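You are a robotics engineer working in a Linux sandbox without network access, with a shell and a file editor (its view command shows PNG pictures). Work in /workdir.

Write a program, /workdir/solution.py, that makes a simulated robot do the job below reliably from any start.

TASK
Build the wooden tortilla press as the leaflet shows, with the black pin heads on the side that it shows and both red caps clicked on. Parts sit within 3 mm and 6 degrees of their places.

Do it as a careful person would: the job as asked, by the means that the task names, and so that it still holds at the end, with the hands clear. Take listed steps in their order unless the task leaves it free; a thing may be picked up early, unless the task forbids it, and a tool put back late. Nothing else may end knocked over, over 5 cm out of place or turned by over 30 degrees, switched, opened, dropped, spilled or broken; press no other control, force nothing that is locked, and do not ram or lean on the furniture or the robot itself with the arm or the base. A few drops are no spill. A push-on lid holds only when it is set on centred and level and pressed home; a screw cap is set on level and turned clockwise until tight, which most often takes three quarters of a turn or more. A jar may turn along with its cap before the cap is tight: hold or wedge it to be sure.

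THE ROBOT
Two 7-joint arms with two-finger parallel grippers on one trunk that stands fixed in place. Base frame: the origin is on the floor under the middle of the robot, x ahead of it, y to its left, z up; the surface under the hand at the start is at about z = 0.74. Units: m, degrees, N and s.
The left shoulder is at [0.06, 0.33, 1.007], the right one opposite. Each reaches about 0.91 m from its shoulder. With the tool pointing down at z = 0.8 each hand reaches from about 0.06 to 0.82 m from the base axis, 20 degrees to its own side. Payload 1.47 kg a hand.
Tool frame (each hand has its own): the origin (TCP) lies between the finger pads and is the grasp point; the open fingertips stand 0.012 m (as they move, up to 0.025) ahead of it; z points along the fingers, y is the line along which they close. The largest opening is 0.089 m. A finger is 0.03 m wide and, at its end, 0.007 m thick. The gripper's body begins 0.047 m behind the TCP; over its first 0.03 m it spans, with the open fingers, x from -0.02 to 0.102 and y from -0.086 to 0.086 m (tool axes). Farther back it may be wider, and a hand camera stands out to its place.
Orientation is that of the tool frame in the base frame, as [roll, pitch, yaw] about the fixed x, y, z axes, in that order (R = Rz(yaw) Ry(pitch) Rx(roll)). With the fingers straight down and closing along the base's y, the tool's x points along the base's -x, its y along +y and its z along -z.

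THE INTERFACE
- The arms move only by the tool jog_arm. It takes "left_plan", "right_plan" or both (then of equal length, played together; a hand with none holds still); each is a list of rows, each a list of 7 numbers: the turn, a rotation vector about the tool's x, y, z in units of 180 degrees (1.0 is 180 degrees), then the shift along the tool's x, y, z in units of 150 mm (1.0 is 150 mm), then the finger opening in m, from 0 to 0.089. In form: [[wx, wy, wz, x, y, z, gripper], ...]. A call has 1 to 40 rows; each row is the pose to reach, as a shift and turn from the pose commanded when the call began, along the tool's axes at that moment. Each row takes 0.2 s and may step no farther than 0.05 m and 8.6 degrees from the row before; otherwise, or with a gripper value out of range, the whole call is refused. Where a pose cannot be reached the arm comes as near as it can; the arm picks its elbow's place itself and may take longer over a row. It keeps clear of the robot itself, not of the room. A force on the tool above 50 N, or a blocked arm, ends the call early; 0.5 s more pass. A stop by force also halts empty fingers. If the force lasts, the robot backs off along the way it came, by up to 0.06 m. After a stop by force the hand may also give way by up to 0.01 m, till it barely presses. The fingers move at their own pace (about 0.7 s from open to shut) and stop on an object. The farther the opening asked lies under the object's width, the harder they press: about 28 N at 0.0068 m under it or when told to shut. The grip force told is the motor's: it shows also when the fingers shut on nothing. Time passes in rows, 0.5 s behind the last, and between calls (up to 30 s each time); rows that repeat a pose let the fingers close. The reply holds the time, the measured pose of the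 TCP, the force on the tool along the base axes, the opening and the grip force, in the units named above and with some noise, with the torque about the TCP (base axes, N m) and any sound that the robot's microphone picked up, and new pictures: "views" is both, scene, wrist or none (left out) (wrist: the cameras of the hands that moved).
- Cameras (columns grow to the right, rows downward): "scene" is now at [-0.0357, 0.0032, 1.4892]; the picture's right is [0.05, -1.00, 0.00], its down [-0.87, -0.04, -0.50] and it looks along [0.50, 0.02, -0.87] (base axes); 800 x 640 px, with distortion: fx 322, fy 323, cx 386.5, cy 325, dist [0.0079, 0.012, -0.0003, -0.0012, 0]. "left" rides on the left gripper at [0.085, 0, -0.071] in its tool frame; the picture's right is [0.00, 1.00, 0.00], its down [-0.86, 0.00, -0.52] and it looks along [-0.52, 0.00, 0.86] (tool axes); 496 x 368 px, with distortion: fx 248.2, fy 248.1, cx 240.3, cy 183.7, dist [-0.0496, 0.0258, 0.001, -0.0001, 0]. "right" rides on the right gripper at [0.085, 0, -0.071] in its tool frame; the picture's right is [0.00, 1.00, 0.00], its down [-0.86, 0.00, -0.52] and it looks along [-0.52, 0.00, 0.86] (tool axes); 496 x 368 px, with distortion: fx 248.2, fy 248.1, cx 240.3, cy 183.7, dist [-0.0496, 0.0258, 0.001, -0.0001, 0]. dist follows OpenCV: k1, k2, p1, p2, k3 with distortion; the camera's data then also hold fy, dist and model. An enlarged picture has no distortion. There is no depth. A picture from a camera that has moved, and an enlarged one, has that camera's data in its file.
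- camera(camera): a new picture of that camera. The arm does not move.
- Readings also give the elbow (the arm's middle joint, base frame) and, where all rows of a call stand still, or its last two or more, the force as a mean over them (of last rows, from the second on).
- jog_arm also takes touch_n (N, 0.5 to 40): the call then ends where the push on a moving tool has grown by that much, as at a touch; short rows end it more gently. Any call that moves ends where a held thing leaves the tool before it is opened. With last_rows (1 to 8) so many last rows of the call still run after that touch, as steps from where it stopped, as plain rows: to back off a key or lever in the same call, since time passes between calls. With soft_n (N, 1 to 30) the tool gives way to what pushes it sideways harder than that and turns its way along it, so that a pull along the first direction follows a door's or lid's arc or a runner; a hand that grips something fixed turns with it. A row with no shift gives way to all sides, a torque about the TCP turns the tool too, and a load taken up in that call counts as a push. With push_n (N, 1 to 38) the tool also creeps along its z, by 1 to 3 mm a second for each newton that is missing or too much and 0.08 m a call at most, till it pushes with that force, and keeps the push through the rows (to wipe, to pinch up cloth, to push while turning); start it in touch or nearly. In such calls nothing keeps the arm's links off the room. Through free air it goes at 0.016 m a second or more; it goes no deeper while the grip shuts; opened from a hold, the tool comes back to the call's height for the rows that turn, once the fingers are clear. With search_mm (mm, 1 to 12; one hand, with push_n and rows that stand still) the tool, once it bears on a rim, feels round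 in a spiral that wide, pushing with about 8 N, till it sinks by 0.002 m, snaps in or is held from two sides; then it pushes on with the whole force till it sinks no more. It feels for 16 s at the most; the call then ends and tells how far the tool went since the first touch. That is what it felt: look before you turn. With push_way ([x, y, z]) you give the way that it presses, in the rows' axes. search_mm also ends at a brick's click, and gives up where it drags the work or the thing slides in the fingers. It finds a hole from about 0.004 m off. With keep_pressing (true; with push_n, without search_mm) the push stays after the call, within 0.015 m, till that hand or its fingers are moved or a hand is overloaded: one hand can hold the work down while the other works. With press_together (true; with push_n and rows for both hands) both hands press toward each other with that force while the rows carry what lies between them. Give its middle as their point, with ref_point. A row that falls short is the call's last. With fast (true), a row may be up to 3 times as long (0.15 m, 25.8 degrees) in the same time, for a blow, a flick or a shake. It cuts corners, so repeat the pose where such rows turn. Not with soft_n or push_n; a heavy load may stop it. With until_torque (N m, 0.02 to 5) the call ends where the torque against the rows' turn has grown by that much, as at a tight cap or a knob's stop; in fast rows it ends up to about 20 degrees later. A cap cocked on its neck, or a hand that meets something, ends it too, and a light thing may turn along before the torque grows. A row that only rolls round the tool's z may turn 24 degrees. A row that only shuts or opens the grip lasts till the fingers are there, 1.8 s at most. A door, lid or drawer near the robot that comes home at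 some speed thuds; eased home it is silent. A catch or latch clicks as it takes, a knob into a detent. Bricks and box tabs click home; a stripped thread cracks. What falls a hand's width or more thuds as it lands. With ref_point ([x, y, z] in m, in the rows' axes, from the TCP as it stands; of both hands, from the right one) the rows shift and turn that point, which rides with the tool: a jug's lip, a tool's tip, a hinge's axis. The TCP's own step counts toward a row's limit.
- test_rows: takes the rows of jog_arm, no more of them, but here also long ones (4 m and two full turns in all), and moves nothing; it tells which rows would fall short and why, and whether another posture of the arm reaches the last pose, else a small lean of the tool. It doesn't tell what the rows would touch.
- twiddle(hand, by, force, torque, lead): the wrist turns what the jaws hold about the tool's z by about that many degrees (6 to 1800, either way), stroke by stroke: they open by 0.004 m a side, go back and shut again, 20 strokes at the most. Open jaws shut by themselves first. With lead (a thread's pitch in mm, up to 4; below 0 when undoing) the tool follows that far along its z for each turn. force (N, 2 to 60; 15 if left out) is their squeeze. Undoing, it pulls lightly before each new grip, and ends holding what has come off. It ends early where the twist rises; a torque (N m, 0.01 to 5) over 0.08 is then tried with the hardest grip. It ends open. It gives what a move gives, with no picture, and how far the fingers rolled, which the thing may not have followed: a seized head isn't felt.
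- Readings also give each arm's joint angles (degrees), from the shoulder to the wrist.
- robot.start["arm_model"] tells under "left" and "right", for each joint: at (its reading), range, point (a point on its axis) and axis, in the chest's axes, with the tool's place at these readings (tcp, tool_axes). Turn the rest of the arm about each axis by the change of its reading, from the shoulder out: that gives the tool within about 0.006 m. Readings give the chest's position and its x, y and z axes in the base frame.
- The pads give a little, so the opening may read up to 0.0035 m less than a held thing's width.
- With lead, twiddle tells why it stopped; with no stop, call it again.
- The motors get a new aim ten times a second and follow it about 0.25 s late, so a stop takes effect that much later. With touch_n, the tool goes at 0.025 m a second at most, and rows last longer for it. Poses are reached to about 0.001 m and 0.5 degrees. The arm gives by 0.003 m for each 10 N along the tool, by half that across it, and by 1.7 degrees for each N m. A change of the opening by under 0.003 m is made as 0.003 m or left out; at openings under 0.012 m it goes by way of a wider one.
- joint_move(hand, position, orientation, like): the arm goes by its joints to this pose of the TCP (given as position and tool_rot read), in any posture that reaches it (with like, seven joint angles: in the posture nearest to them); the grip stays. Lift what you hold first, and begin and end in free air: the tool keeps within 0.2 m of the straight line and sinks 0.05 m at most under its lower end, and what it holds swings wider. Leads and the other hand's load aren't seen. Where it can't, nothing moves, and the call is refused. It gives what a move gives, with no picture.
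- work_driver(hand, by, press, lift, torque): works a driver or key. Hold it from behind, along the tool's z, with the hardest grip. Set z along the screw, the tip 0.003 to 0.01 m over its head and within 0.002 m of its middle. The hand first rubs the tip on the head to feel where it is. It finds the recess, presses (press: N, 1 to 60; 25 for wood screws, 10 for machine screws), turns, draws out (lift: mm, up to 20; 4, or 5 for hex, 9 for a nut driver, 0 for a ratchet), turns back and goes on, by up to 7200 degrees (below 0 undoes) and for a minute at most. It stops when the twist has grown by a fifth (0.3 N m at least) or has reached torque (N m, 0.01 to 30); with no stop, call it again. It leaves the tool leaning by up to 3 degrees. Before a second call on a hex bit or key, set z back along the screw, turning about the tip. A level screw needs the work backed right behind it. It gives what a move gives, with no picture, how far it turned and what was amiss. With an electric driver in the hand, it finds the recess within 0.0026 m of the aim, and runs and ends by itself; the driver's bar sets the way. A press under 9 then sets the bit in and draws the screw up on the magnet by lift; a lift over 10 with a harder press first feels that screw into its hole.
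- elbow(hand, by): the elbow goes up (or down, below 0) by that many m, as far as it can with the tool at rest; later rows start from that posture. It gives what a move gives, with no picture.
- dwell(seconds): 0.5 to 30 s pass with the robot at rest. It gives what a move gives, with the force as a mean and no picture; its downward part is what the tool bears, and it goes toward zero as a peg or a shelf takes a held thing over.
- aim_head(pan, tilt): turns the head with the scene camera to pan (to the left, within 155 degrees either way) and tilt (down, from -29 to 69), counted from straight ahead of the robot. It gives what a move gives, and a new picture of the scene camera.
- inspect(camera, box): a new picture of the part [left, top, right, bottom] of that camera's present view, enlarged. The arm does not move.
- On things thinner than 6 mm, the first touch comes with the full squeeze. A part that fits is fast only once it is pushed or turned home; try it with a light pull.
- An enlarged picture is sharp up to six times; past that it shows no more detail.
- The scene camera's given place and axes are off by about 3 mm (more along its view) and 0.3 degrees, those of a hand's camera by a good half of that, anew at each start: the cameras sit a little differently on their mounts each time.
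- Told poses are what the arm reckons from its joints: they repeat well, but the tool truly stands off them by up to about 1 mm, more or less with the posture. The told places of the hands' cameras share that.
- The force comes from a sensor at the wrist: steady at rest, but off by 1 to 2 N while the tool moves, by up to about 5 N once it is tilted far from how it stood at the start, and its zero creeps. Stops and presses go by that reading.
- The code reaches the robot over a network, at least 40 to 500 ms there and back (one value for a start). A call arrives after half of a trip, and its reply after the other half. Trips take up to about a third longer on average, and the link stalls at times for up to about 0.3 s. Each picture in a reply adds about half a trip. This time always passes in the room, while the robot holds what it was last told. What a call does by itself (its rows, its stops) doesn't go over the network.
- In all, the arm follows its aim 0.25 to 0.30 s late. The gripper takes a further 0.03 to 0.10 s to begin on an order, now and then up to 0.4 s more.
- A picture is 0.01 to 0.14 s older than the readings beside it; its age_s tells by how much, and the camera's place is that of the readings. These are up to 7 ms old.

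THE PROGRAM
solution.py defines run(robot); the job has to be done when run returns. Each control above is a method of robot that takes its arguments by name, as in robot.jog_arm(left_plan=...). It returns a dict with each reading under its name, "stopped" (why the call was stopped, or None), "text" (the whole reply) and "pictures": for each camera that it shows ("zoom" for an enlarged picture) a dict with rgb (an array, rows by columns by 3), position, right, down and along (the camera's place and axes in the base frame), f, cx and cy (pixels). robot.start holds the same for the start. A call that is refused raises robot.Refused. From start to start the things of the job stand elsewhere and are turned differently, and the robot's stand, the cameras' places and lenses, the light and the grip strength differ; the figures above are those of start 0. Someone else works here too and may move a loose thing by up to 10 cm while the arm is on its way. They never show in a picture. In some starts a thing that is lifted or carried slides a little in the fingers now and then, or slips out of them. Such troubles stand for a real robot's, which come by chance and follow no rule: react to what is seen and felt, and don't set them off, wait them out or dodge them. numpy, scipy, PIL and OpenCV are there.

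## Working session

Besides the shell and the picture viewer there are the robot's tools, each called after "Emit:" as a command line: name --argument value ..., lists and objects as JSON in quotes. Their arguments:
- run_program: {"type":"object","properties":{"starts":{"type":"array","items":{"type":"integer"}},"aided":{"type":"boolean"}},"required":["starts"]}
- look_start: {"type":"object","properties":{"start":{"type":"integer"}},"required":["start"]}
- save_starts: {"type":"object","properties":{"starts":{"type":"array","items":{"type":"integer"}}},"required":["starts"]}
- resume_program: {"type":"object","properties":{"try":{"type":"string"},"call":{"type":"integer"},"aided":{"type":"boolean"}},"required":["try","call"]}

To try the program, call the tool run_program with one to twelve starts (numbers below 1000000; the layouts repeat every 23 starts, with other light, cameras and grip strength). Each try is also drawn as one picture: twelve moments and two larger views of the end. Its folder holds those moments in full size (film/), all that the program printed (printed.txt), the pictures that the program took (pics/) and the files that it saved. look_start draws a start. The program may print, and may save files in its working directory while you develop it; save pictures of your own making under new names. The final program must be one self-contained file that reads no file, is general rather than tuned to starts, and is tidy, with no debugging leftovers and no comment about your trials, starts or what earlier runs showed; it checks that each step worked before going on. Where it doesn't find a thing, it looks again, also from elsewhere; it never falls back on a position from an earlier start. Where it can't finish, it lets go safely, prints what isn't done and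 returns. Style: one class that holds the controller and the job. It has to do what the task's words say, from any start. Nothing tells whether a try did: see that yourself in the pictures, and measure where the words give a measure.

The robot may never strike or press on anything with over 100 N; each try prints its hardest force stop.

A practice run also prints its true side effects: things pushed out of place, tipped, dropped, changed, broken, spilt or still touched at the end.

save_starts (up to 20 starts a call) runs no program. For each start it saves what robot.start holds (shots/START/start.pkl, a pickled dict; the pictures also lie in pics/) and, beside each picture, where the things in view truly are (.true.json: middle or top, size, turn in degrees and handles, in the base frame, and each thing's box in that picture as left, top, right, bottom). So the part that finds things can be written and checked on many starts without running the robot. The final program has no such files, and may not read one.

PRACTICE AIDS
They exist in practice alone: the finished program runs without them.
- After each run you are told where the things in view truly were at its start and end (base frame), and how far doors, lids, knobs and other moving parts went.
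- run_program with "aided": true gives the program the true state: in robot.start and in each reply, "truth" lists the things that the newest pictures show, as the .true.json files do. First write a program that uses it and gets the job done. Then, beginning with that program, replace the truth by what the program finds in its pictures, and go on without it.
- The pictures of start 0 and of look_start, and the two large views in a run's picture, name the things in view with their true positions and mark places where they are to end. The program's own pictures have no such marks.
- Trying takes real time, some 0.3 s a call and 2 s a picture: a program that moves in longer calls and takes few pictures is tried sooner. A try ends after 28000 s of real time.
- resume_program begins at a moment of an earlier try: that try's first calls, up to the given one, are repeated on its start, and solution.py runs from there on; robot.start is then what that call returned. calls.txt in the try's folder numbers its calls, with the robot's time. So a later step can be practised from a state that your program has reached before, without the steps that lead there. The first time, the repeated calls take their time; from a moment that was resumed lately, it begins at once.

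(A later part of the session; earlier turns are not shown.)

Emit:
run_program --starts '[118,119,120,121,122,123]'

```text
start 118: the program ran to its end; ended at 616 s after 357 calls; force stops 0; side effects: none; picture: runs/022_start118/film.png
truly, at the start (base frame, m): press board middle [0.57, -0.052, 0.754], turned -106.0 degrees; short hinge post middle [0.617, -0.515, 0.776], turned 32.0 degrees; short hinge post middle [0.464, -0.315, 0.776], turned 83.0 degrees; tall lever post middle [0.726, -0.338, 0.789], turned 133.0 degrees; tall lever post middle [0.748, -0.005, 0.789], turned 174.0 degrees; painted press lid middle [0.486, 0.179, 0.762], turned 79.0 degrees; press lever middle [0.612, 0.345, 0.752], turned -84.0 degrees; steel pin middle [0.563, -0.342, 0.756], turned 170.0 degrees; steel pin middle [0.622, -0.352, 0.756], turned 170.0 degrees; red end cap middle [0.39, -0.084, 0.749], turned 158.0 degrees; red end cap middle [0.41, -0.225, 0.749], turned -18.0 degrees; pin rest middle [0.594, -0.343, 0.748], turned -100.0 degrees; parts block middle [0.58, -0.22, 0.753], turned -90.0 degrees
truly, at the end (base frame, m): press board middle [0.571, -0.052, 0.754], turned -106.0 degrees; short hinge post middle [0.66, -0.103, 0.78], turned 74.0 degrees; short hinge post middle [0.674, -0.056, 0.78], turned -106.0 degrees; tall lever post middle [0.481, -0.002, 0.793], turned 74.0 degrees; tall lever post middle [0.468, -0.048, 0.793], turned 74.0 degrees; painted press lid middle [0.588, -0.058, 0.79], turned -105.0 degrees; press lever middle [0.585, -0.057, 0.824], turned -106.0 degrees; steel pin middle [0.666, -0.082, 0.799], turned 164.0 degrees; steel pin middle [0.474, -0.028, 0.823], turned 164.0 degrees; red end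 cap middle [0.487, 0.018, 0.823], turned 164.0 degrees; red end cap middle [0.679, -0.037, 0.799], turned 164.0 degrees
The press is built.

start 119: the program ran to its end; ended at 875 s after 415 calls; force stops 0; side effects: none; picture: runs/022_start119/film.png
truly, at the start (base frame, m): press board middle [0.713, -0.046, 0.754], turned 89.0 degrees; short hinge post middle [0.518, 0.027, 0.776], turned -52.0 degrees; short hinge post middle [0.615, 0.344, 0.776], turned 100.0 degrees; tall lever post middle [0.843, 0.311, 0.789], turned -53.0 degrees; tall lever post middle [0.456, 0.122, 0.789], turned -55.0 degrees; painted press lid middle [0.777, -0.299, 0.762], turned -62.0 degrees; press lever middle [0.69, -0.499, 0.752], turned 85.0 degrees; steel pin middle [0.716, 0.273, 0.756], turned 16.0 degrees; steel pin middle [0.658, 0.257, 0.756], turned 16.0 degrees; red end cap middle [0.834, 0.191, 0.749], turned 28.0 degrees; red end cap middle [0.476, 0.345, 0.749], turned 36.0 degrees; leaflet middle [0.305, -0.168, 0.873], turned 89.0 degrees; pin rest middle [0.688, 0.261, 0.748], turned 105.0 degrees; parts block middle [0.67, 0.12, 0.753], turned 90.0 degrees
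truly, at the end (base frame, m): press board middle [0.704, -0.048, 0.754], turned 89.0 degrees; short hinge post middle [0.604, -0.07, 0.78], turned 89.0 degrees; short hinge post middle [0.605, -0.022, 0.78], turned -91.0 degrees; tall lever post middle [0.804, -0.075, 0.793], turned -91.0 degrees; tall lever post middle [0.805, -0.026, 0.793], turned 89.0 degrees; painted press lid middle [0.688, -0.048, 0.79], turned 88.0 degrees; press lever middle [0.69, -0.048, 0.824], turned 89.0 degrees; steel pin middle [0.606, -0.041, 0.799], turned -1.0 degrees; steel pin middle [0.804, -0.047, 0.823], turned 179.0 degrees; red end cap middle [0.803, -0.094, 0.823], turned -1.0 degrees; red end cap middle [0.605, -0.088, 0.799], turned 179.0 degrees; leaflet middle [0.305, -0.168, 0.873], turned 89.0 degrees
Setback: the cap slipped out of the fingers.
The press is built.

start 120: the program ran to its end; ended at 1029 s after 458 calls; force stops 0; side effects: none; picture: runs/022_start120/film.png
truly, at the start (base frame, m): press board middle [0.698, 0.026, 0.754], turned 82.0 degrees; short hinge post middle [0.593, 0.309, 0.776], turned 92.0 degrees; short hinge post middle [0.594, 0.476, 0.776], turned 6.0 degrees; tall lever post middle [0.709, 0.154, 0.789], turned 62.0 degrees; tall lever post middle [0.839, 0.207, 0.789], turned 179.0 degrees; painted press lid middle [0.677, -0.169, 0.762], turned 92.0 degrees; press lever middle [0.764, -0.431, 0.752], turned 161.0 degrees; steel pin middle [0.709, 0.376, 0.756], turned 1.0 degrees; steel pin middle [0.649, 0.375, 0.756], turned 1.0 degrees; red end cap middle [0.738, 0.455, 0.749], turned -118.0 degrees; red end cap middle [0.527, 0.057, 0.749], turned 101.0 degrees; leaflet middle [0.39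, 0.156, 0.873], turned 91.0 degrees; pin rest middle [0.678, 0.371, 0.748], turned 91.0 degrees; parts block middle [0.67, 0.22, 0.753], turned 90.0 degrees
truly, at the end (base frame, m): press board middle [0.698, 0.026, 0.754], turned 82.0 degrees; short hinge post middle [0.596, 0.014, 0.78], turned 82.0 degrees; short hinge post middle [0.602, 0.064, 0.78], turned 83.0 degrees; tall lever post middle [0.794, -0.012, 0.793], turned -97.0 degrees; tall lever post middle [0.8, 0.037, 0.793], turned -97.0 degrees; painted press lid middle [0.523, -0.139, 0.773], turned -176.0 degrees; press lever middle [0.764, -0.431, 0.752], turned 161.0 degrees; steel pin middle [0.709, 0.376, 0.756], turned 1.0 degrees; steel pin middle [0.649, 0.375, 0.756], turned 1.0 degrees; red end cap middle [0.738, 0.455, 0.749], turned -118.0 degrees; red end cap middle [0.661, -0.326, 0.749], turned 121.0 degrees; leaflet middle [0.366, 0.161, 0.873], turned 85.0 degrees
Setback: the press is not where it was.
Setback: the lid is not where it was.
Setback: the lid is not where it was.
Setback: the lid is not where it was.
Setback: the fingers met something on the way to the lid.
Setback: the fingers met something on the way to the lid.
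Setback: the lid is not where it was.
Setback: the lid is not where it was.
Setback: the fingers met something on the way to the lid.
Setback: the lid is not where it was.
Setback: the lid is not where it was.
Setback: the lid is not where it was.
Setback: the lid is not where it was.
Setback: the lid is not where it was.
Not done: lid of step 3, pin of step 4, cap of step 5, lever of step 6, pin of step 7, cap of step 8

start 121: the program ran to its end; ended at 663 s after 363 calls; force stops 0; side effects: none; picture: runs/022_start121/film.png
truly, at the start (base frame, m): press board middle [0.613, 0.043, 0.754], turned -94.0 degrees; short hinge post middle [0.739, -0.194, 0.776], turned 54.0 degrees; short hinge post middle [0.499, -0.071, 0.757], turned 72.0 degrees; tall lever post middle [0.62, 0.16, 0.789], turned -81.0 degrees; tall lever post middle [0.693, -0.286, 0.789], turned 173.0 degrees; painted press lid middle [0.578, 0.27, 0.762], turned -90.0 degrees; press lever middle [0.558, 0.464, 0.752], turned 122.0 degrees; steel pin middle [0.531, -0.251, 0.756], turned 179.0 degrees; steel pin middle [0.591, -0.252, 0.756], turned 179.0 degrees; red end cap middle [0.468, -0.199, 0.749], turned 96.0 degrees; red end cap middle [0.4, -0.018, 0.749], turned 24.0 degrees
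truly, at the end (base frame, m): press board middle [0.61, 0.042, 0.754], turned -95.0 degrees; short hinge post middle [0.707, 0.01, 0.78], turned 84.0 degrees; short hinge post middle [0.712, 0.058, 0.78], turned -95.0 degrees; tall lever post middle [0.509, 0.027, 0.793], turned 85.0 degrees; tall lever post middle [0.513, 0.076, 0.793], turned -95.0 degrees; painted press lid middle [0.628, 0.041, 0.79], turned -95.0 degrees; press lever middle [0.626, 0.041, 0.824], turned -95.0 degrees; steel pin middle [0.511, 0.048, 0.823], turned 175.0 degrees; steel pin middle [0.709, 0.031, 0.799], turned 174.0 degrees; red end cap middle [0.515, 0.095, 0.823], turned -5.0 degrees; red end cap middle [0.714, 0.078, 0.799], turned -6.0 degrees
The press is built.

start 122: the program ran to its end; ended at 706 s after 364 calls; force stops 0; side effects: none; picture: runs/022_start122/film.png
truly, at the start (base frame, m): press board middle [0.416, 0.094, 0.754], turned -82.0 degrees; short hinge post middle [0.31, -0.198, 0.776], turned 69.0 degrees; short hinge post middle [0.619, -0.272, 0.776], turned -60.0 degrees; tall lever post middle [0.515, -0.304, 0.789], turned -3.0 degrees; tall lever post middle [0.443, -0.121, 0.789], turned -92.0 degrees; painted press lid middle [0.509, 0.373, 0.762], turned -121.0 degrees; press lever middle [0.301, 0.485, 0.752], turned 8.0 degrees; steel pin middle [0.47, -0.202, 0.756], turned 177.0 degrees; steel pin middle [0.53, -0.205, 0.756], turned 177.0 degrees; red end cap middle [0.659, -0.026, 0.749], turned 90.0 degrees; red end cap middle [0.321, -0.336, 0.749], turned 75.0 degrees; pin rest middle [0.5, -0.199, 0.748], turned -93.0 degrees; parts block middle [0.43, -0.07, 0.753], turned -90.0 degrees; leaflet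 middle [0.789, 0.014, 0.873], turned -90.0 degrees
truly, at the end (base frame, m): press board middle [0.419, 0.093, 0.754], turned -82.0 degrees; short hinge post middle [0.522, 0.083, 0.78], turned 98.0 degrees; short hinge post middle [0.515, 0.132, 0.78], turned -82.0 degrees; tall lever post middle [0.316, 0.104, 0.793], turned -82.0 degrees; tall lever post middle [0.324, 0.055, 0.793], turned -82.0 degrees; painted press lid middle [0.437, 0.096, 0.79], turned -82.0 degrees; press lever middle [0.433, 0.096, 0.824], turned -82.0 degrees; steel pin middle [0.32, 0.076, 0.823], turned -171.0 degrees; steel pin middle [0.518, 0.105, 0.799], turned -172.0 degrees; red end cap middle [0.313, 0.123, 0.823], turned -172.0 degrees; red end cap middle [0.512, 0.151, 0.799], turned 8.0 degrees
Setback: the lid is not where it was.
The press is built.

start 123: the program ran to its end; ended at 616 s after 333 calls; force stops 0; side effects: none; picture: runs/022_start123/film.png
truly, at the start (base frame, m): press board middle [0.553, -0.015, 0.754], turned -90.0 degrees; short hinge post middle [0.348, 0.112, 0.776], turned 70.0 degrees; short hinge post middle [0.355, 0.004, 0.776], turned -132.0 degrees; tall lever post middle [0.441, -0.225, 0.789], turned -90.0 degrees; tall lever post middle [0.608, -0.235, 0.789], turned 15.0 degrees; painted press lid middle [0.647, 0.211, 0.762], turned -87.0 degrees; press lever middle [0.439, 0.428, 0.752], turned -25.0 degrees; steel pin middle [0.622, -0.325, 0.756], turned 178.0 degrees; steel pin middle [0.682, -0.327, 0.756], turned 178.0 degrees; red end cap middle [0.696, -0.211, 0.749], turned -38.0 degrees; red end cap middle [0.38, -0.235, 0.749], turned -28.0 degrees; parts block middle [0.53, -0.17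, 0.753], turned -90.0 degrees; pin rest middle [0.652, -0.322, 0.748], turned -92.0 degrees
truly, at the end (base frame, m): press board middle [0.553, -0.015, 0.754], turned -90.0 degrees; short hinge post middle [0.654, -0.039, 0.78], turned 90.0 degrees; short hinge post middle [0.654, 0.01, 0.78], turned 90.0 degrees; tall lever post middle [0.454, -0.039, 0.793], turned -90.0 degrees; tall lever post middle [0.454, 0.011, 0.793], turned -90.0 degrees; painted press lid middle [0.572, -0.014, 0.79], turned -90.0 degrees; press lever middle [0.568, -0.014, 0.824], turned -90.0 degrees; steel pin middle [0.653, -0.018, 0.799], turned 180.0 degrees; steel pin middle [0.453, -0.017, 0.823], turned -180.0 degrees; red end cap middle [0.453, 0.03, 0.823], turned 0.0 degrees; red end cap middle [0.653, 0.029, 0.799], turned 180.0 degrees
The press is built.
```

View /workdir/runs/022_start120/film.png

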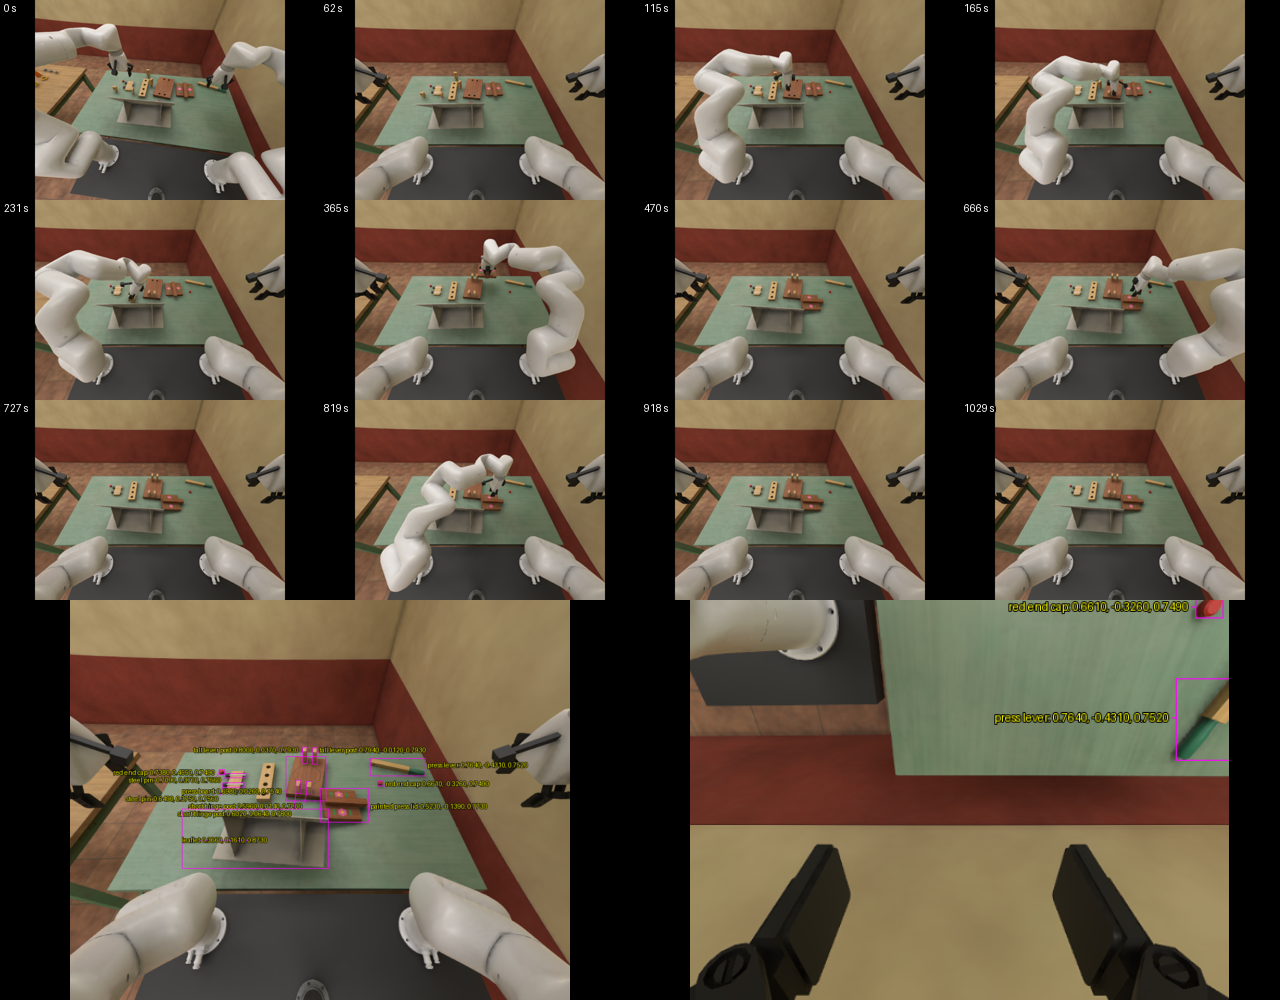

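```bash
cd /workdir; ls runs/022_start120; cat runs/022_start120/printed.txt | head -30; ls runs/022_start120/pics | wc -l; sed -n 1,20p runs/022_start120/calls.txt
```

```text
calls.txt
film
film.png
pics
printed.txt
solution.py
Setback: the press is not where it was.
Setback: the lid is not where it was.
Setback: the lid is not where it was.
Setback: the lid is not where it was.
Setback: the fingers met something on the way to the lid.
Setback: the fingers met something on the way to the lid.
Setback: the lid is not where it was.
Setback: the lid is not where it was.
Setback: the fingers met something on the way to the lid.
Setback: the lid is not where it was.
Setback: the lid is not where it was.
Setback: the lid is not where it was.
Setback: the lid is not where it was.
Setback: the lid is not where it was.
Not done: lid of step 3, pin of step 4, cap of step 5, lever of step 6, pin of step 7, cap of step 8
318
1 1.4 s jog_arm
2 3.9 s jog_arm
3 5.0 s jog_arm
4 8.2 s joint_move
5 9.3 s jog_arm
6 11.6 s joint_move
7 13.7 s joint_move
8 14.9 s aim_head
9 15.2 s inspect
10 15.7 s inspect
11 16.2 s inspect
12 29.5 s joint_move
13 29.6 s inspect
14 29.9 s inspect
15 32.6 s joint_move
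16 35.8 s joint_move
17 35.9 s inspect
18 36.2 s inspect
19 39.5 s joint_move
20 62.4 s jog_arm
```

```bash
cd /workdir; cat dev/job.py
```

```text
    # ------------------------------------------------------------ taking and putting

    def withdraw(self, hand):
        """Takes the hand out along the ways by which it came in."""
        while self.exits[hand]:
            way, mark = self.exits[hand].pop()
            tool = self.tool(hand)
            self.jog(hand, shift(*way * max((mark - tool)[:3, 3] @ way, 0)) @ tool, step=0.012)

    def roomy_opening(self, hand, part, width, tools, gaps):
        """The widest opening, one of the gaps (mm) over the width, that fits at these poses."""
        obstacles = self.obstacles(hand, [part])
        return width + MM * next((gap for gap in gaps if self.hand_room(
            hand, tools, width + gap * MM, obstacles).min() > 1.1 * MM), gaps[-1])

    def let_go(self, hand):
        part, self.load[hand] = self.load[hand], None
        here = self.tool(hand)[None]
        self.set_fingers(hand, self.roomy_opening(hand, part, part.width, here, (12, 8, 4.5)))
        self.withdraw(hand)

    def carrying_station(self, hand, tool, joints):
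        """Where a carry begins or ends, over a tool pose at the table. A cap would roll far after a
        fall, so it is kept as low as there is room for."""
        tools = frame(LIFT[1:] if self.load[hand].kind == "cap" else LIFT[-1:], Y, Z) @ tool
        joints, strains = self.solve(hand, tools, seeds=np.tile(joints, (len(tools), 1)))
        roomy = (strains < np.inf) & (self.path_room(hand, joints, self.obstacles(hand)) > 0.018)
        lowest = roomy.argmax() if roomy.any() else -1
        return Record(tool=tools[lowest], joints=joints[lowest])

    def take(self, move):
        """Picks the part up; False if a close look shows that it needs another grip."""
        hand, part = move.hand, move.part
        part.pose = move.take.pose
        tools = frame(np.vstack([0 * Z, LIFT]), Y, Z) @ part.pose @ move.grip
        opening = self.roomy_opening(hand, part, move.width, tools, (16, 13, 10, 7))
        self.set_fingers(hand, opening)
        self.need(self.travel(hand, move.take.joints), f"the arm found no way to the {part.kind}")
        self.exits[hand] = [(Z, self.tool(hand))]
        for doubt, height, step in ((4, 0.045, 0.02), (1.5, 0, 0.004)):
            if not self.look_at_part(hand, part, doubt):
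                self.withdraw(hand)
                return False
            goal = shift(0, 0, height) @ part.pose @ move.grip
            self.need(self.jog(hand, goal, step, rest=1, touch_n=5),
                      f"the fingers met something on the way to the {part.kind}")
        self.set_fingers(hand, 0)
        if not -4 * MM < self.width(hand) - move.width < 2 * MM:
            self.set_fingers(hand, opening)
            raise RuntimeError(f"the fingers did not get hold of the {part.kind}")
        grip = move.grip @ nudge(between(goal, self.tool(hand)) * [1, 0, 1, 0, 1, 0])
        part.width, part.in_hand = self.width(hand), inverse(grip)
        self.note("taken", part.kind, part.width, setattr(part, "grip", grip))
        self.load[hand], part.just_taken = part, True
        station = self.carrying_station(hand, self.tool(hand), self.joints(hand))
        self.exits[hand] = [(Z, station.tool)]
        self.withdraw(hand)
        return True

    def bring(self, hand, place):
        """Moves the held part to a pose, gently; at a touch it looks whether the part has slid."""
        part, start = self.load[hand], self.tool(hand)
        for _ in range(3):
            if self.jog(hand, place @ inverse(part.in_hand), touch_n=5):
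                return
            self.jog(hand, start)
            self.measure_load(hand)
        raise RuntimeError(f"something is in the way of the {part.kind}")

    def set_down(self, hand, stance):
        part = self.load[hand]
        station = self.carrying_station(hand, stance.pose @ inverse(part.in_hand), stance.joints)
        self.need(self.travel(hand, station.joints), f"the arm found no way with the {part.kind}")
        self.exits[hand] = [(Z, self.tool(hand))]
        self.measure_load(hand)
        self.bring(hand, shift(0, 0, 6 * MM) @ stance.pose)
        tool = stance.pose @ inverse(part.in_hand)
        self.jog(hand, shift(0, 0, -4 * MM) @ tool, 0.6 * MM, touch_n=2.5)
        if on_its_side(part):
            self.exits[hand].append((-tool[:3, 2], tool @ shift(0, 0, -0.035)))
        self.let_go(hand)
        if on_its_side(part):
            part.pose = stance.pose @ inverse(ON_EDGE)

    def shove(self, kind):
        """Pushes a part of this kind that no grip gets at to where one does."""
        shove = next(filter(None, map(self.best_shove, self.loose(kind))), None)
        self.need(shove, f"no hand gets at the {kind}")
        hand = shove.hand
        self.tried.append((kind, hand, None))
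        self.note("shove", kind, hand, shove.start[:3, 2:].T.ravel(), (shove.goal - shove.start)[:3, 3])
        self.set_fingers(hand, 0)
        self.need(self.travel(hand, shove.joints), f"the arm found no way to the {kind}")
        self.exits[hand] = [(Z, self.tool(hand))]
        self.need(self.jog(hand, shove.start, 4 * MM, touch_n=4),
                  f"the fingers met something on the way to the {kind}")
        self.jog(hand, shove.goal, 3 * MM, touch_n=7)
        self.jog(hand, shift(*0.008 * unit((shove.start - shove.goal)[:3, 3])) @ self.tool(hand))

    def put_aside(self, hand):
        """Sets the held part down on a free place nearby."""
        part = self.load[hand]
        part.just_taken = False
        grips = Record(poses=inverse(part.in_hand)[None], width=part.width)
        found = self.stances(hand, part, grips, self.free_places(part, 80), LIFT)
        costs = found.costs[0] + 6 * length((found.poses[0] - part.pose)[:, :2, 3])
        self.need((costs < np.inf).any(), f"there is no place for the {part.kind}")
        best = costs.argmin()
        self.set_down(hand, Record(pose=found.poses[0, best], joints=found.joints[0, best]))

    # ------------------------------------------------------------ joining

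    def place_of(self, seat):
        """Where a part has to go, given how the parts that guide it really stand."""
        joints = [carry(g.seen @ inverse(g.pose), seat.joint[None])[0] for g in seat.guides]
        return self.board.pose @ shift(*np.mean(joints or [seat.joint], 0) - seat.joint) @ seat.pose

    def come_to(self, hand, seat, joints, way):
        """Takes the hand to its station over a seat and measures the press from there."""
        self.need(self.travel(hand, joints), f"the arm found no way to the {seat.kind}'s place")
        if self.load[hand]:
            self.measure_load(hand)
        self.need(self.look_at_seat(hand, seat, 3, 1.5), "the press is not where it was")
        self.exits[hand] = [(Z, self.tool(hand)), (-way, self.tool(hand))]

    def feel_for_hole(self, hand, way):
        """Lets a peg that bears on a rim circle till it sinks in."""
        self.take_in(self.robot.jog_arm(
            **{hand + "_plan": [[0.0] * 6 + [self.opening[hand]]] * 4}, push_n=4, search_mm=5,
            push_way=(way @ self.tool(hand)[:3, :3]).tolist()))

    def insert(self, move):
        """Slides the held part into its seat, feeling round for the way where it meets an edge."""
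        hand, part, seat = move.hand, move.part, move.seat
        like = inverse(self.board.pose @ seat.pose) @ move.put.pose
        way = self.board.pose[:3, :3] @ seat.way
        across = np.array([X, np.cross(seat.way, X)])

        def aim(back, aside=seat.aside):
            offset = self.board.pose[:3, :3] @ (aside - back * seat.way)
            return shift(*offset) @ self.place_of(seat) @ like @ inverse(part.in_hand)

        def left():
            return (aim(0) - self.tool(hand))[:3, 3] @ way

        self.come_to(hand, seat, move.put.joints, way)
        back = seat.entry + 3 * MM
        for gap in (seat.stroke, back):
            self.bring(hand, aim(gap) @ part.in_hand)
        if seat.kind == "cap":
            self.prop(seat.guides[0])
        for count, offset in enumerate(PROBES @ across):
            if count < 2 or not seat.way[2]:
                self.measure_load(hand)
                self.look_at_seat(hand, seat, 1.2, 0.6)
            aside = seat.aside + offset
            self.jog(hand, aim(back, aside))
            self.jog(hand, aim(-1.5 * MM, aside), 1.5 * MM, touch_n=seat.touch)
            if "post" in seat.kind and count in (0, 1, 5) and left() > 4.5 * MM:
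                self.feel_for_hole(hand, way)
            self.note("fed", part.kind, count, round(left() * 1e3, 1), self.force(hand), self.state["stopped"])
            if left() < 4.5 * MM:
                break
            back = left() + 3 * MM
            self.jog(hand, aim(back, aside))
        else:
            if seat.kind == "pin" and seat.failed:
                seat.guides[-1].part = None
            seat.failed = not seat.failed
            raise RuntimeError(f"the {part.kind} does not go in")
        if seat.aside.any():
            self.look_at_seat(hand, seat, 1.5, 0.3)
            offset = (inverse(self.place_of(seat)) @ part.pose)[1, 3] * Y
            self.jog(hand, aim(left() + 0.7 * MM, offset))
        seat.part = part
        if seat.kind == "cap":
            self.squeeze(seat, 20)
        self.let_go(hand)

    def prop(self, seat):
        """Sets shut fingertips against the outer end of a seated pin or cap."""
        side = 1 if seat.kind == "cap" else -1
        hand, pushes = self.hand_on_side(side), PUSHES[seat.kind]
        out = side * self.board.pose[:3, 1]
        offsets = np.array([0.015 * out, 0.03 * out, 0.03 * out + 0.04 * Z])
        found = self.stances(hand, seat.part, pushes, [self.board.pose @ seat.pose], offsets, gap=0)
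        costs = found.costs[:, 0] + pushes.costs
        best = costs.argmin()
        self.need(costs[best] < np.inf, f"no hand can push on the {seat.kind}")
        grip = inverse(self.board.pose) @ found.poses[best, 0] @ pushes.poses[best]
        self.set_fingers(hand, 0)
        self.come_to(hand, seat, found.joints[best, 0], -out)
        goal = self.board.pose @ grip
        self.need(self.jog(hand, shift(*0.03 * out) @ goal, touch_n=6),
                  f"the fingers met something on the way to the {seat.kind}")
        self.jog(hand, shift(*0.008 * out) @ goal, 4 * MM, touch_n=5)
        for _ in range(3):
            self.jog(hand, goal, MM, touch_n=3)
            if (self.tool(hand) - goal)[:3, 3] @ out < (4 if side > 0 else 1.5) * MM:
                break
        else:
            raise RuntimeError(f"the fingers do not get to the {seat.kind}")
        self.note("prop", seat.kind, between(self.tool(hand), self.board.pose @ grip), self.state["stopped"])

    def squeeze(self, seat, limit):
        """Presses cap and pin together between the hands, up to a force or the click."""
        pin_hand, cap_hand = self.hand_on_side(-1), self.hand_on_side(1)
        ways = {pin_hand: self.board.pose[:3, 1], cap_hand: -self.board.pose[:3, 1]}
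        starts = {h: (self.tool(h)[:3, 3], self.force(h)) for h in HANDS}
        sent = dict.fromkeys(HANDS, 0.0)

        def advance(hand):
            return (self.tool(hand)[:3, 3] - starts[hand][0]) @ ways[hand]

        def press(steps, count):
            plans = {}
            for hand, step in steps.items():
                sent[hand] += step
                row = step * ways[hand] @ self.tool(hand)[:3, :3] / 0.15
                rows = [(row * min(k / count, 1)).tolist() for k in range(1, count + 2)]
                plans[hand + "_plan"] = [[0, 0, 0, *r, self.opening[hand]] for r in rows]
            self.take_in(self.robot.jog_arm(**plans))

        while not seat.clicked and advance(cap_hand) < 9 * MM and sent[cap_hand] < 0.03:
            force = max((starts[h][1] - self.force(h)) @ ways[h] for h in HANDS)
            if force > limit:
                break
            step = np.clip(0.2 * (limit - force), 0.6, 1.5) * MM
            press({cap_hand: step, pin_hand: np.clip(step / 2 - advance(pin_hand), -MM, 2 * MM)}, 2)
            self.note("squeeze", round(force, 1), [round(advance(h) * 1e3, 1) for h in ways], seat.clicked)
        press({h: advance(h) - sent[h] for h in HANDS}, 5)

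    def press_home(self, seat):
        """Pushes on a cap that takes more force than the fingers can hold it with."""
        seat.pushes += 1
        for end in (seat.guides[0], seat):
            if not self.exits[self.hand_on_side(1 if end is seat else -1)]:
                self.prop(end)
        self.squeeze(seat, 42)
        self.need(seat.clicked, "the cap does not click")

    def check_seat(self, hand, seat):
        """Looks whether the part that was let go sits in its place."""
        self.look_at_seat(hand, seat, 2, 1, doubtful=seat)
        part, miss = seat.part, between(self.place_of(seat), self.board.pose @ seat.seen)
        self.note("seated", seat.kind, round(part.support, 2), part.shown, miss)
        near = length(miss[:2]) < 4 * MM and abs(miss[2]) < (4 if seat.way[2] else 9) * MM
        self.need(part.shown < 20 or part.support > 0.3 and near,
                  f"the {seat.kind} is not in its place")

    # ------------------------------------------------------------ the job

    def clear_hands(self):
        for hand in HANDS:
            if any(seat.part is self.load[hand] for seat in self.seated()):
                self.let_go(hand)
            self.withdraw(hand)
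        for hand in HANDS:
            if self.load[hand] and self.load[hand].just_taken:
                self.put_aside(hand)
            if not self.load[hand]:
                self.set_fingers(hand, 0.089)
            self.need(self.park(hand), "the arm found no way back")

    def build(self):
        """Fills the seats that are empty, in the order of the leaflet, as far as it gets without a
        new survey."""
        surveyed = len(self.tried)
        for step in self.steps:
            most = len(self.tried) + 3 + 2 * len(step)
            while not all(seat.part for seat in step):
                self.need(len(self.tried) < most, "several moves have come to nothing")
                move = self.plan(step)
                if not move:
                    if len(self.tried) == surveyed:
                        self.shove(step[0].kind)
                    return
                self.note("move", move.part.kind, move.hand, round(move.cost, 1), bool(move.seat), (move.take.pose @ move.grip)[:3, 2:].T.ravel(), (move.put.pose @ move.grip)[:3, 2:].T.ravel())
                if self.take(move):
                    if move.seat:
                        self.insert(move)
                        self.check_seat(move.hand, move.seat)
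                    else:
                        self.set_down(move.hand, move.put)
                if not (step[0].kind == "cap" and step[0].part):
                    self.need(self.park(move.hand), "the arm found no way back")
            if step[0].kind == "cap" and not step[0].clicked and step[0].pushes < 3:
                self.press_home(step[0])
            if any(self.exits.values()) or step[0].kind == "cap":
                self.clear_hands()

    def undone(self):
        return [f"{seat.kind} of step {number}" for number, step in enumerate(self.steps, 1)
                for seat in step if not seat.part or seat.kind == "cap" and not seat.clicked]

    def give_up(self):
        """Lowers what the hands still hold till it rests, lets go and draws back."""
        for hand in HANDS:
            try:
                if self.load[hand]:
                    tool = self.tool(hand)
                    self.exits[hand] = [(Z, tool)]
                    self.jog(hand, shift(0, 0, TABLE - tool[2, 3]) @ tool, touch_n=4)
                    self.let_go(hand)
                self.withdraw(hand)
                self.park(hand)
            except self.troubles as trouble:
                print(f"The {hand} arm stays where it is: {trouble}.")

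    def run(self):
        """Looks, builds and looks again, till the press is seen to be whole."""
        for hand in HANDS:
            self.exits[hand] = [(Z, shift(0, 0, 1.07))]
        progress = []
        for tries_left in range(ROUNDS, -1, -1):
            progress.append((len(self.tried), sum(seat.pushes for seat in self.seats)))
            if progress.count(progress[-1]) > 4:
                break
            try:
                self.clear_hands()
                self.survey()
                for hand in HANDS:
                    if self.load[hand]:
                        self.put_aside(hand)
                        self.need(self.park(hand), "the arm found no way back")
                if not self.undone():
                    print("The press is built.")
                    return
                if tries_left:
                    self.build()
            except self.troubles as trouble:
                print(f"Setback: {trouble}.")
                self.note("setback", trouble)
        self.give_up()
        print("Not done:", ", ".join(self.undone()) or "the last check")


def run(robot):
    PressBuilder(robot).run()
```

```bash
cd /workdir; awk '$2>=225 && $2<=480' runs/022_start120/calls.txt | tr '\n' ';' | cut -c1-4000; echo; ls runs/022_start120/pics | tr '\n' ' ' | cut -c1-5000; ls runs/022_start120/film
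```

```text
104 227.0 s joint_move;105 227.2 s inspect;106 230.8 s jog_arm;107 231.0 s inspect;108 234.4 s jog_arm;109 235.9 s jog_arm;110 238.6 s jog_arm;111 240.5 s joint_move;112 242.6 s joint_move;113 242.7 s inspect;114 243.0 s inspect;115 245.5 s jog_arm;116 246.6 s jog_arm;117 246.8 s inspect;118 247.1 s inspect;119 248.1 s jog_arm;120 252.8 s jog_arm;121 254.1 s jog_arm;122 256.1 s jog_arm;123 257.0 s jog_arm;124 257.2 s inspect;125 259.6 s joint_move;126 261.9 s joint_move;127 264.0 s jog_arm;128 266.9 s joint_move;129 269.1 s joint_move;130 269.2 s inspect;131 273.7 s jog_arm;132 273.8 s inspect;133 277.3 s jog_arm;134 278.8 s jog_arm;135 281.4 s jog_arm;136 283.8 s joint_move;137 286.1 s joint_move;138 286.3 s inspect;139 291.3 s jog_arm;140 295.1 s jog_arm;141 296.4 s jog_arm;142 299.1 s jog_arm;143 301.1 s joint_move;144 302.7 s jog_arm;145 306.3 s joint_move;146 309.8 s joint_move;147 309.9 s inspect;148 313.5 s jog_arm;149 313.7 s inspect;150 317.1 s jog_arm;151 318.4 s jog_arm;152 321.1 s jog_arm;153 324.6 s joint_move;154 324.7 s inspect;155 325.0 s inspect;156 327.5 s jog_arm;157 328.7 s jog_arm;158 328.9 s inspect;159 329.2 s inspect;160 330.2 s jog_arm;161 334.7 s jog_arm;162 336.0 s jog_arm;163 338.1 s jog_arm;164 338.9 s jog_arm;165 339.1 s inspect;166 342.3 s joint_move;167 344.6 s joint_move;168 346.4 s jog_arm;169 348.9 s joint_move;170 351.2 s joint_move;171 351.3 s inspect;172 354.9 s jog_arm;173 355.1 s inspect;174 358.5 s jog_arm;175 359.8 s jog_arm;176 362.7 s jog_arm;177 364.8 s joint_move;178 366.0 s joint_move;179 366.1 s inspect;180 366.5 s inspect;181 369.2 s jog_arm;182 372.4 s joint_move;183 374.7 s joint_move;184 374.8 s inspect;185 379.8 s jog_arm;186 381.4 s jog_arm;187 382.7 s jog_arm;188 385.1 s jog_arm;189 386.6 s jog_arm;190 388.4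 s joint_move;191 389.5 s aim_head;192 389.7 s inspect;193 390.2 s inspect;194 390.6 s inspect;195 397.9 s joint_move;196 398.1 s inspect;197 400.5 s joint_move;198 402.7 s joint_move;199 402.8 s inspect;200 405.1 s joint_move;201 416.1 s jog_arm;202 419.5 s joint_move;203 422.9 s joint_move;204 423.1 s inspect;205 426.7 s jog_arm;206 426.8 s inspect;207 428.9 s jog_arm;208 430.4 s jog_arm;209 433.8 s joint_move;210 437.2 s joint_move;211 438.3 s jog_arm;212 439.4 s aim_head;213 439.6 s inspect;214 440.0 s inspect;215 440.5 s inspect;216 448.1 s joint_move;217 448.2 s inspect;218 450.5 s joint_move;219 453.7 s joint_move;220 453.9 s inspect;221 456.6 s joint_move;222 470.1 s jog_arm;223 471.9 s joint_move;224 473.7 s joint_move;225 473.8 s inspect;226 474.9 s jog_arm;227 476.4 s jog_arm;228 478.9 s joint_move;

000_left.json 000_left.png 000_right.json 000_right.png 000_scene.json 000_scene.png 010_scene.json 010_scene.png 011_zoom.json 011_zoom.png 012_zoom.json 012_zoom.png 013_zoom.json 013_zoom.png 016_zoom.json 016_zoom.png 017_zoom.json 017_zoom.png 021_zoom.json 021_zoom.png 022_zoom.json 022_zoom.png 029_zoom.json 029_zoom.png 031_zoom.json 031_zoom.png 039_zoom.json 039_zoom.png 050_zoom.json 050_zoom.png 052_zoom.json 052_zoom.png 059_zoom.json 059_zoom.png 060_zoom.json 060_zoom.png 063_zoom.json 063_zoom.png 064_zoom.json 064_zoom.png 073_zoom.json 073_zoom.png 079_zoom.json 079_zoom.png 082_zoom.json 082_zoom.png 089_zoom.json 089_zoom.png 090_zoom.json 090_zoom.png 093_zoom.json 093_zoom.png 094_zoom.json 094_zoom.png 103_zoom.json 103_zoom.png 110_zoom.json 110_zoom.png 112_zoom.json 112_zoom.png 118_zoom.json 118_zoom.png 129_zoom.json 129_zoom.png 132_zoom.json 132_zoom.png 138_zoom.json 138_zoom.png 139_zoom.json 139_zoom.png 143_zoom.json 143_zoom.png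 144_zoom.json 144_zoom.png 151_zoom.json 151_zoom.png 157_zoom.json 157_zoom.png 160_zoom.json 160_zoom.png 166_zoom.json 166_zoom.png 177_zoom.json 177_zoom.png 179_zoom.json 179_zoom.png 184_zoom.json 184_zoom.png 185_zoom.json 185_zoom.png 189_zoom.json 189_zoom.png 190_zoom.json 190_zoom.png 196_zoom.json 196_zoom.png 203_zoom.json 203_zoom.png 205_zoom.json 205_zoom.png 212_zoom.json 212_zoom.png 213_zoom.json 213_zoom.png 217_zoom.json 217_zoom.png 225_scene.json 225_scene.png 226_zoom.json 226_zoom.png 227_zoom.json 227_zoom.png 228_zoom.json 228_zoom.png 230_zoom.json 230_zoom.png 233_zoom.json 233_zoom.png 239_zoom.json 239_zoom.png 241_zoom.json 241_zoom.png 248_scene.json 248_scene.png 249_zoom.json 249_zoom.png 250_zoom.json 250_zoom.png 251_zoom.json 251_zoom.png 253_zoom.json 253_zoom.png 256_zoom.json 256_zoom.png 262_zoom.json 262_zoom.png 268_scene.json 268_scene.png 269_zoom.json 269_zoom.png 270_zoom.json 270_zoom.png 271_zoom.json 271_zoom.png 273_zoom.json 273_zoom.png 276_zoom.json 276_zoom.png 282_zoom.json 282_zoom.png 284_zoom.json 284_zoom.png 290_scene.json 290_scene.png 291_zoom.json 291_zoom.png 292_zoom.json 292_zoom.png 293_zoom.json 293_zoom.png 295_zoom.json 295_zoom.png 298_zoom.json 298_zoom.png 303_zoom.json 303_zoom.png 305_zoom.json 305_zoom.png 311_scene.json 311_scene.png 312_zoom.json 312_zoom.png 313_zoom.json 313_zoom.png 314_zoom.json 314_zoom.png 316_zoom.json 316_zoom.png 319_zoom.json 319_zoom.png 324_zoom.json 324_zoom.png 326_zoom.json 326_zoom.png 332_scene.json 332_scene.png 333_zoom.json 333_zoom.png 334_zoom.json 334_zoom.png 335_zoom.json 335_zoom.png 337_zoom.json 337_zoom.png 340_zoom.json 340_zoom.png 346_zoom.json 346_zoom.png 352_scene.json 352_scene.png 353_zoom.json 353_zoom.png 354_zoom.json 354_zoom.png 355_zoom.json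 355_zoom.png 357_zoom.json 357_zoom.png 360_zoom.json 360_zoom.png 365_zoom.json 365_zoom.png 368_zoom.json 368_zoom.png 374_scene.json 374_scene.png 375_zoom.json 375_zoom.png 376_zoom.json 376_zoom.png 377_zoom.json 377_zoom.png 379_zoom.json 379_zoom.png 382_zoom.json 382_zoom.png 386_zoom.json 386_zoom.png 388_zoom.json 388_zoom.png 395_scene.json 395_scene.png 396_zoom.json 396_zoom.png 397_zoom.json 397_zoom.png 398_zoom.json 398_zoom.png 400_zoom.json 400_zoom.png 403_zoom.json 403_zoom.png 408_zoom.json 408_zoom.png 410_zoom.json 410_zoom.png 417_scene.json 417_scene.png 418_zoom.json 418_zoom.png 419_zoom.json 419_zoom.png 420_zoom.json 420_zoom.png 422_zoom.json 422_zoom.png 425_zoom.json 425_zoom.png 429_zoom.json 429_zoom.png 431_zoom.json 431_zoom.png 437_scene.json 437_scene.png 438_zoom.json 438_zoom.png 439_zoom.json 439_zoom.png 440_zoom.json 440_zoom.png 442_zoom.json 442_zoom.png 445_zoom.json 445_zoom.png 449_zoom.json 449_zoom.png 451_zoom.json 451_zoom.png 456_scene.json 456_scene.png 457_zoom.json 457_zoom.png 458_zoom.json 458_zoom.png 459_zoom.json 459_zoom.png 461_zoom.json 461_zoom.png 464_zoom.json 464_zoom.png 469_zoom.json 469_zoom.png 475_scene.json 475_scene.png 476_zoom.json 476_zoom.png 477_zoom.json 477_zoom.png 478_zoom.json 478_zoom.png 480_zoom.json 480_zoom.png 483_zoom.json 483_zoom.png 488_zoom.json 488_zoom.png 494_scene.json 494_scene.png 495_zoom.json 495_zoom.png 496_zoom.json 496_zoom.png 497_zoom.json 497_zoom.png 499_zoom.json 499_zoom.png 502_zoom.json 502_zoom.png 
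00_0s.png
01_62s.png
02_115s.png
03_165s.png
04_231s.png
05_365s.png
06_470s.png
07_666s.png
08_727s.png
09_819s.png
10_918s.png
11_1029s.png
```

```bash
cd /workdir; cat dev/plan.py
```

```text
    # ------------------------------------------------------------ planning

    def stances(self, hand, part, grips, poses, offsets, wanted=True, gap=FINGER_GAP):
        """For each wanted grip and each pose of the part: the cost of working there, the arm's
        joints at the last offset, and the best of the poses that are alike for this part."""
        poses = np.array(poses)[:, None] @ LIKE_POSES[part.kind]
        tools = poses @ grips.poses[:, None, None]
        lean = np.degrees(np.arccos(np.clip(-tools[..., 2, 2], -1, 1)))
        costs, joints = np.full(lean.shape, np.inf), np.zeros(lean.shape + (7,))
        live = (lean < 80) & np.reshape(wanted, (-1, 1, 1))
        if live.any():
            joints[live], costs[live] = self.postures(
                hand, tools[live], grips.width + gap, self.obstacles(hand, [part]), offsets)
        # The hand's camera measures best when it looks down at a slant.
        sight = tools[..., 2, :3] @ unit([-0.085, 0, 0.09])
        costs += 0.5 * (lean / 45) ** 2 + 2 * np.maximum(sight + 0.6, 0)
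        grip, pose = np.indices(costs.shape[:2])
        best = costs.argmin(2)
        return Record(costs=costs[grip, pose, best], joints=joints[grip, pose, best],
                      poses=poses[pose, best])

    def way_in(self, seat):
        """Offsets from a seat, back along the way in and then up."""
        back = -self.board.pose[:3, :3] @ seat.way
        offsets = [back * s for s in np.linspace(0, seat.stroke, 4)[1:]]
        return np.array(offsets + [offsets[-1] + 0.04 * Z])

    def hand_on_side(self, side):
        """The hand on the press's +y (the caps') or -y (the pin heads') side."""
        return HANDS[int(side * self.board.pose[1, 1] < 0)]

    def part_room(self, part, poses):
        return clearance(poses[:, None] @ part.shape.poses, part.shape.halves,
                         *solids(self.others(part)))

    def free_places(self, part, count):
        """Poses in which the part could be set down on the bare table."""
        spots = self.random.uniform([0.25, -0.55, 0], [0.8, 0.55, 2 * np.pi], (12 * count, 3))
        lies = [LIES[part.kind][k] for k in STEADY_LIES.get(part.kind, [0])]
        poses = np.concatenate([self.settle(part.kind, lie, some, bare=True)
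                                for lie, some in zip(lies, np.array_split(spots, len(lies)))])
        room = self.part_room(part, poses)
        edge = self.inside_table(poses[:, :3, 3]) - 1.5 * part.shape.halves.max()
        off_board = np.abs(carry(inverse(self.board.pose), poses[:, :3, 3]))[:, :2] > (0.19, 0.14)
        poses = poses[(room > 0.025) & (edge > 0.06) & off_board.any(1)]
        poses = poses[self.random.permutation(len(poses))[:count]]
        return poses @ ON_EDGE if on_its_side(part) else poses

    @staticmethod
    def move(option, grip, put, place, seat=None):
        """One of an option's grips, with where it takes the part and where it puts it."""
        def stance(found, k):
            return Record(pose=found.poses[grip, k], joints=found.joints[grip, k])

        grips, take = option.grips, option.take
        return Record(hand=option.hand, part=option.part, grip=grips.poses[grip], width=grips.width,
                      take=stance(take, 0), put=stance(put, place), seat=seat,
                      cost=grips.costs[grip] + take.costs[grip, 0] + put.costs[grip, place])

    def cost(self, move):
        """What a move costs; one that was tried before is dearer each time."""
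        return move.cost + 0.7 * self.tried.count((move.part.kind, move.hand, move.grip.tobytes()))

    def stopovers(self, part, options, slack):
        """Moves to the table, each with the cost of going on from there added. Where no grip leads
        on, it is still a gain to have the part more upright and nearer to the press."""
        places = self.free_places(part, 16 if part.kind in ("cap", "pin") else 30)
        if not len(places):
            return []
        remote = (3 * length((places - self.board.pose)[:, :2, 3])
                  + 2 * np.maximum(1 - self.inside_table(places[:, :3, 3]) / 0.2, 0))
        onward, moves = 12 - 2 * places[:, 2, 2] + remote, []
        best_take = min((o.take.costs[:, 0] + o.grips.costs).min() for o in options)
        best_put = min((o.put.costs.min(1) + o.grips.costs).min() for o in options)
        for option in options:
            takes = option.take.costs[:, 0] + option.grips.costs
            puts = option.put.costs.min(1) + option.grips.costs
            wanted = (takes < best_take + slack) | (puts < best_put + slack)
            option.there = self.stances(option.hand, part, option.grips, places, LIFT, wanted)
            onward = np.minimum(onward, (option.there.costs + puts[:, None]).min(0))
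        for option in options:
            takes = option.take.costs + option.grips.costs[:, None]
            total = takes + option.there.costs + onward + remote
            grip, place = np.unravel_index(total.argmin(), total.shape)
            if total[grip, place] < np.inf:
                moves.append(self.move(option, grip, option.there, place))
                moves[-1].cost = total[grip, place] + 1
        return moves

    def best_move(self, parts, step):
        """The best way to take one of these parts straight to a seat of the step or, where no one
        grip does that well, to a place on the table from which a grip will; or None."""
        kind = parts[0].kind
        due = kind == step[0].kind
        seats = [s for s in (step if due else self.seats) if s.kind == kind and not s.part]
        goals, way_in = [self.board.pose @ seat.pose for seat in seats], self.way_in(seats[0])
        enders = [self.hand_on_side(1)] if kind == "cap" else HANDS
        moves, choices = [], []
        for part in parts:
            options = []
            for hand, grips in itertools.product(HANDS, GRIPS[kind]):
                take = self.stances(hand, part, grips, [part.pose], LIFT)
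                put = self.stances(hand, part, grips, goals, way_in, hand in enders, 0)
                options.append(Record(hand=hand, part=part, grips=grips, take=take, put=put))
                moves += [self.move(options[-1], g, put, k, seats[k])
                          for g, k in np.argwhere(take.costs + put.costs < np.inf) if due]
            if not due or any(o.put.costs.min() < np.inf for o in options):
                choices.append((part, options))
        for attempt, bearable in enumerate((5.5, 7, 8.5, 10, 11.5, 13, np.inf)):
            for part, options in choices if attempt else ():
                moves += self.stopovers(part, options, 0.5 + attempt)
            moves.sort(key=self.cost)
            while moves and self.cost(moves[0]) < bearable:
                move = moves.pop(0)
                if self.route(move.hand, move.take.joints):
                    return move
        return None

    def can_take(self, part, things):
        """Whether any grip gets at the part if just these things stand on the table."""
        known, self.things = self.things, things
        found = any(self.stances(hand, part, grips, [part.pose], LIFT).costs.min() < 5
                    for grips, hand in itertools.product(GRIPS[part.kind], HANDS))
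        self.things = known
        return found

    def in_the_way(self, part):
        """Whether the press, as it grows, would meet this loose part or shut it in."""
        last = max(k for k, step in enumerate(self.steps) if step[0].kind == part.kind)
        coming = [Record(kind=seat.kind, shape=SHAPES[seat.kind], pose=self.board.pose @ seat.pose)
                  for step in self.steps[:last + 1] for seat in step if not seat.part]
        poses, halves = solids([part])
        room = clearance(poses[None], halves, *solids(coming), 0.2)[0]
        return room < 5 * MM or room < 0.2 and not self.can_take(part, self.things + coming)

    def plan(self, step):
        """The next move for a step, or None. Parts that would get in the way go first, and so do
        those that block the part that is due."""
        loose, due = self.loose(*GRIPS), self.loose(step[0].kind)
        self.need(due, f"no {step[0].kind} is to be seen")
        blocking = ([t] for t in loose for part in due if t is not part
                    and self.can_take(part, self.others(t)) > self.can_take(part, self.things))
        for parts in itertools.chain(([t] for t in loose if self.in_the_way(t)), [due], blocking):
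            if move := self.best_move(parts, step):
                self.tried.append((move.part.kind, move.hand, move.grip.tobytes()))
                return move
        return None

    def slides(self, part):
        """Ways for a part to slide or swing along the table to where a grip gets at it, the best
        first. Each is given as the point to push on and that point's stroke."""
        shares = np.linspace(0.15, 1, 8)
        middle = carry(part.pose, part.shape.middle[None])[0]
        motions = [(middle, [shift(*share * span * turn(Z, angle)[:3, 0]) for share in shares])
                   for angle in range(0, 360, 20) for span in (0.05, 0.11, 0.18)]
        heights = part.shape.edge[:, 2]
        ends = carry(part.pose, np.outer([heights.min() + 0.01, heights.max() - 0.01], Z))
        for (end, other), angle in itertools.product((ends, ends[::-1]), (-50, -30, 30, 50)):
            pivot = shift(*end + 0.8 * (other - end))
            motions.append((end, [pivot @ turn(Z, s * angle) @ inverse(pivot) for s in shares]))
        points, paths = map(np.array, zip(*motions))
        strokes = carry(paths[:, -1], points[:, None])[:, 0] - points
        room = self.part_room(part, paths.reshape(-1, 4, 4) @ part.pose).reshape(paths.shape[:2])
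        margin = self.inside_table(carry(paths[:, -1], middle[None])[:, 0])
        free = (margin > min(0.08, self.inside_table(middle[None])[0] - 0.01)) & (margin > 0.04)
        free &= (room.min(1) > -4 * MM) & (length(strokes) > 0.015)
        if not free.any():
            return []
        goals = paths[free, -1] @ part.pose
        costs = [self.stances(hand, part, grips, goals, LIFT).costs + grips.costs[:, None]
                 for hand, grips in itertools.product(HANDS, GRIPS[part.kind])]
        costs = np.vstack(costs).min(0) + 15 * length(strokes[free])
        return [(points[free][k], strokes[free][k]) for k in np.argsort(costs) if costs[k] < np.inf]

    def best_shove(self, part):
        """How shut fingertips can push a part that no grip gets at to a better place, or None."""
        floor = carry(part.pose, part.shape.edge)[:, 2].min()
        for (point, stroke), hand in itertools.product(self.slides(part), HANDS):
            way = unit(stroke)
            entry = ray_entries(point - 0.3 * way, point[None], *solids([part])).min()
            contact = (point - 0.3 * (1 - min(entry, 1)) * way) * [1, 1, 0] + floor * Z
            tools = frame(contact, np.cross(Z, way), Z) @ SHOVES.poses
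            joints, costs = self.postures(hand, tools, 0, self.obstacles(hand), LIFT)
            live = np.flatnonzero(costs < np.inf)
            if not len(live):
                continue
            tools, joints = tools[live], joints[live]
            goals = frame(stroke + SHOVES.leads[live, None] * way, Y, Z) @ tools
            back = np.linspace(0 * stroke, -stroke, 9)[1:]
            costs = costs[live] + SHOVES.costs[live] + self.postures(
                hand, goals, 0, self.obstacles(hand, [part]), [*back, *LIFT])[1]
            best = costs.argmin()
            if costs[best] < np.inf and self.route(hand, joints[best]):
                return Record(hand=hand, start=tools[best], goal=goals[best], joints=joints[best])
        return None
```

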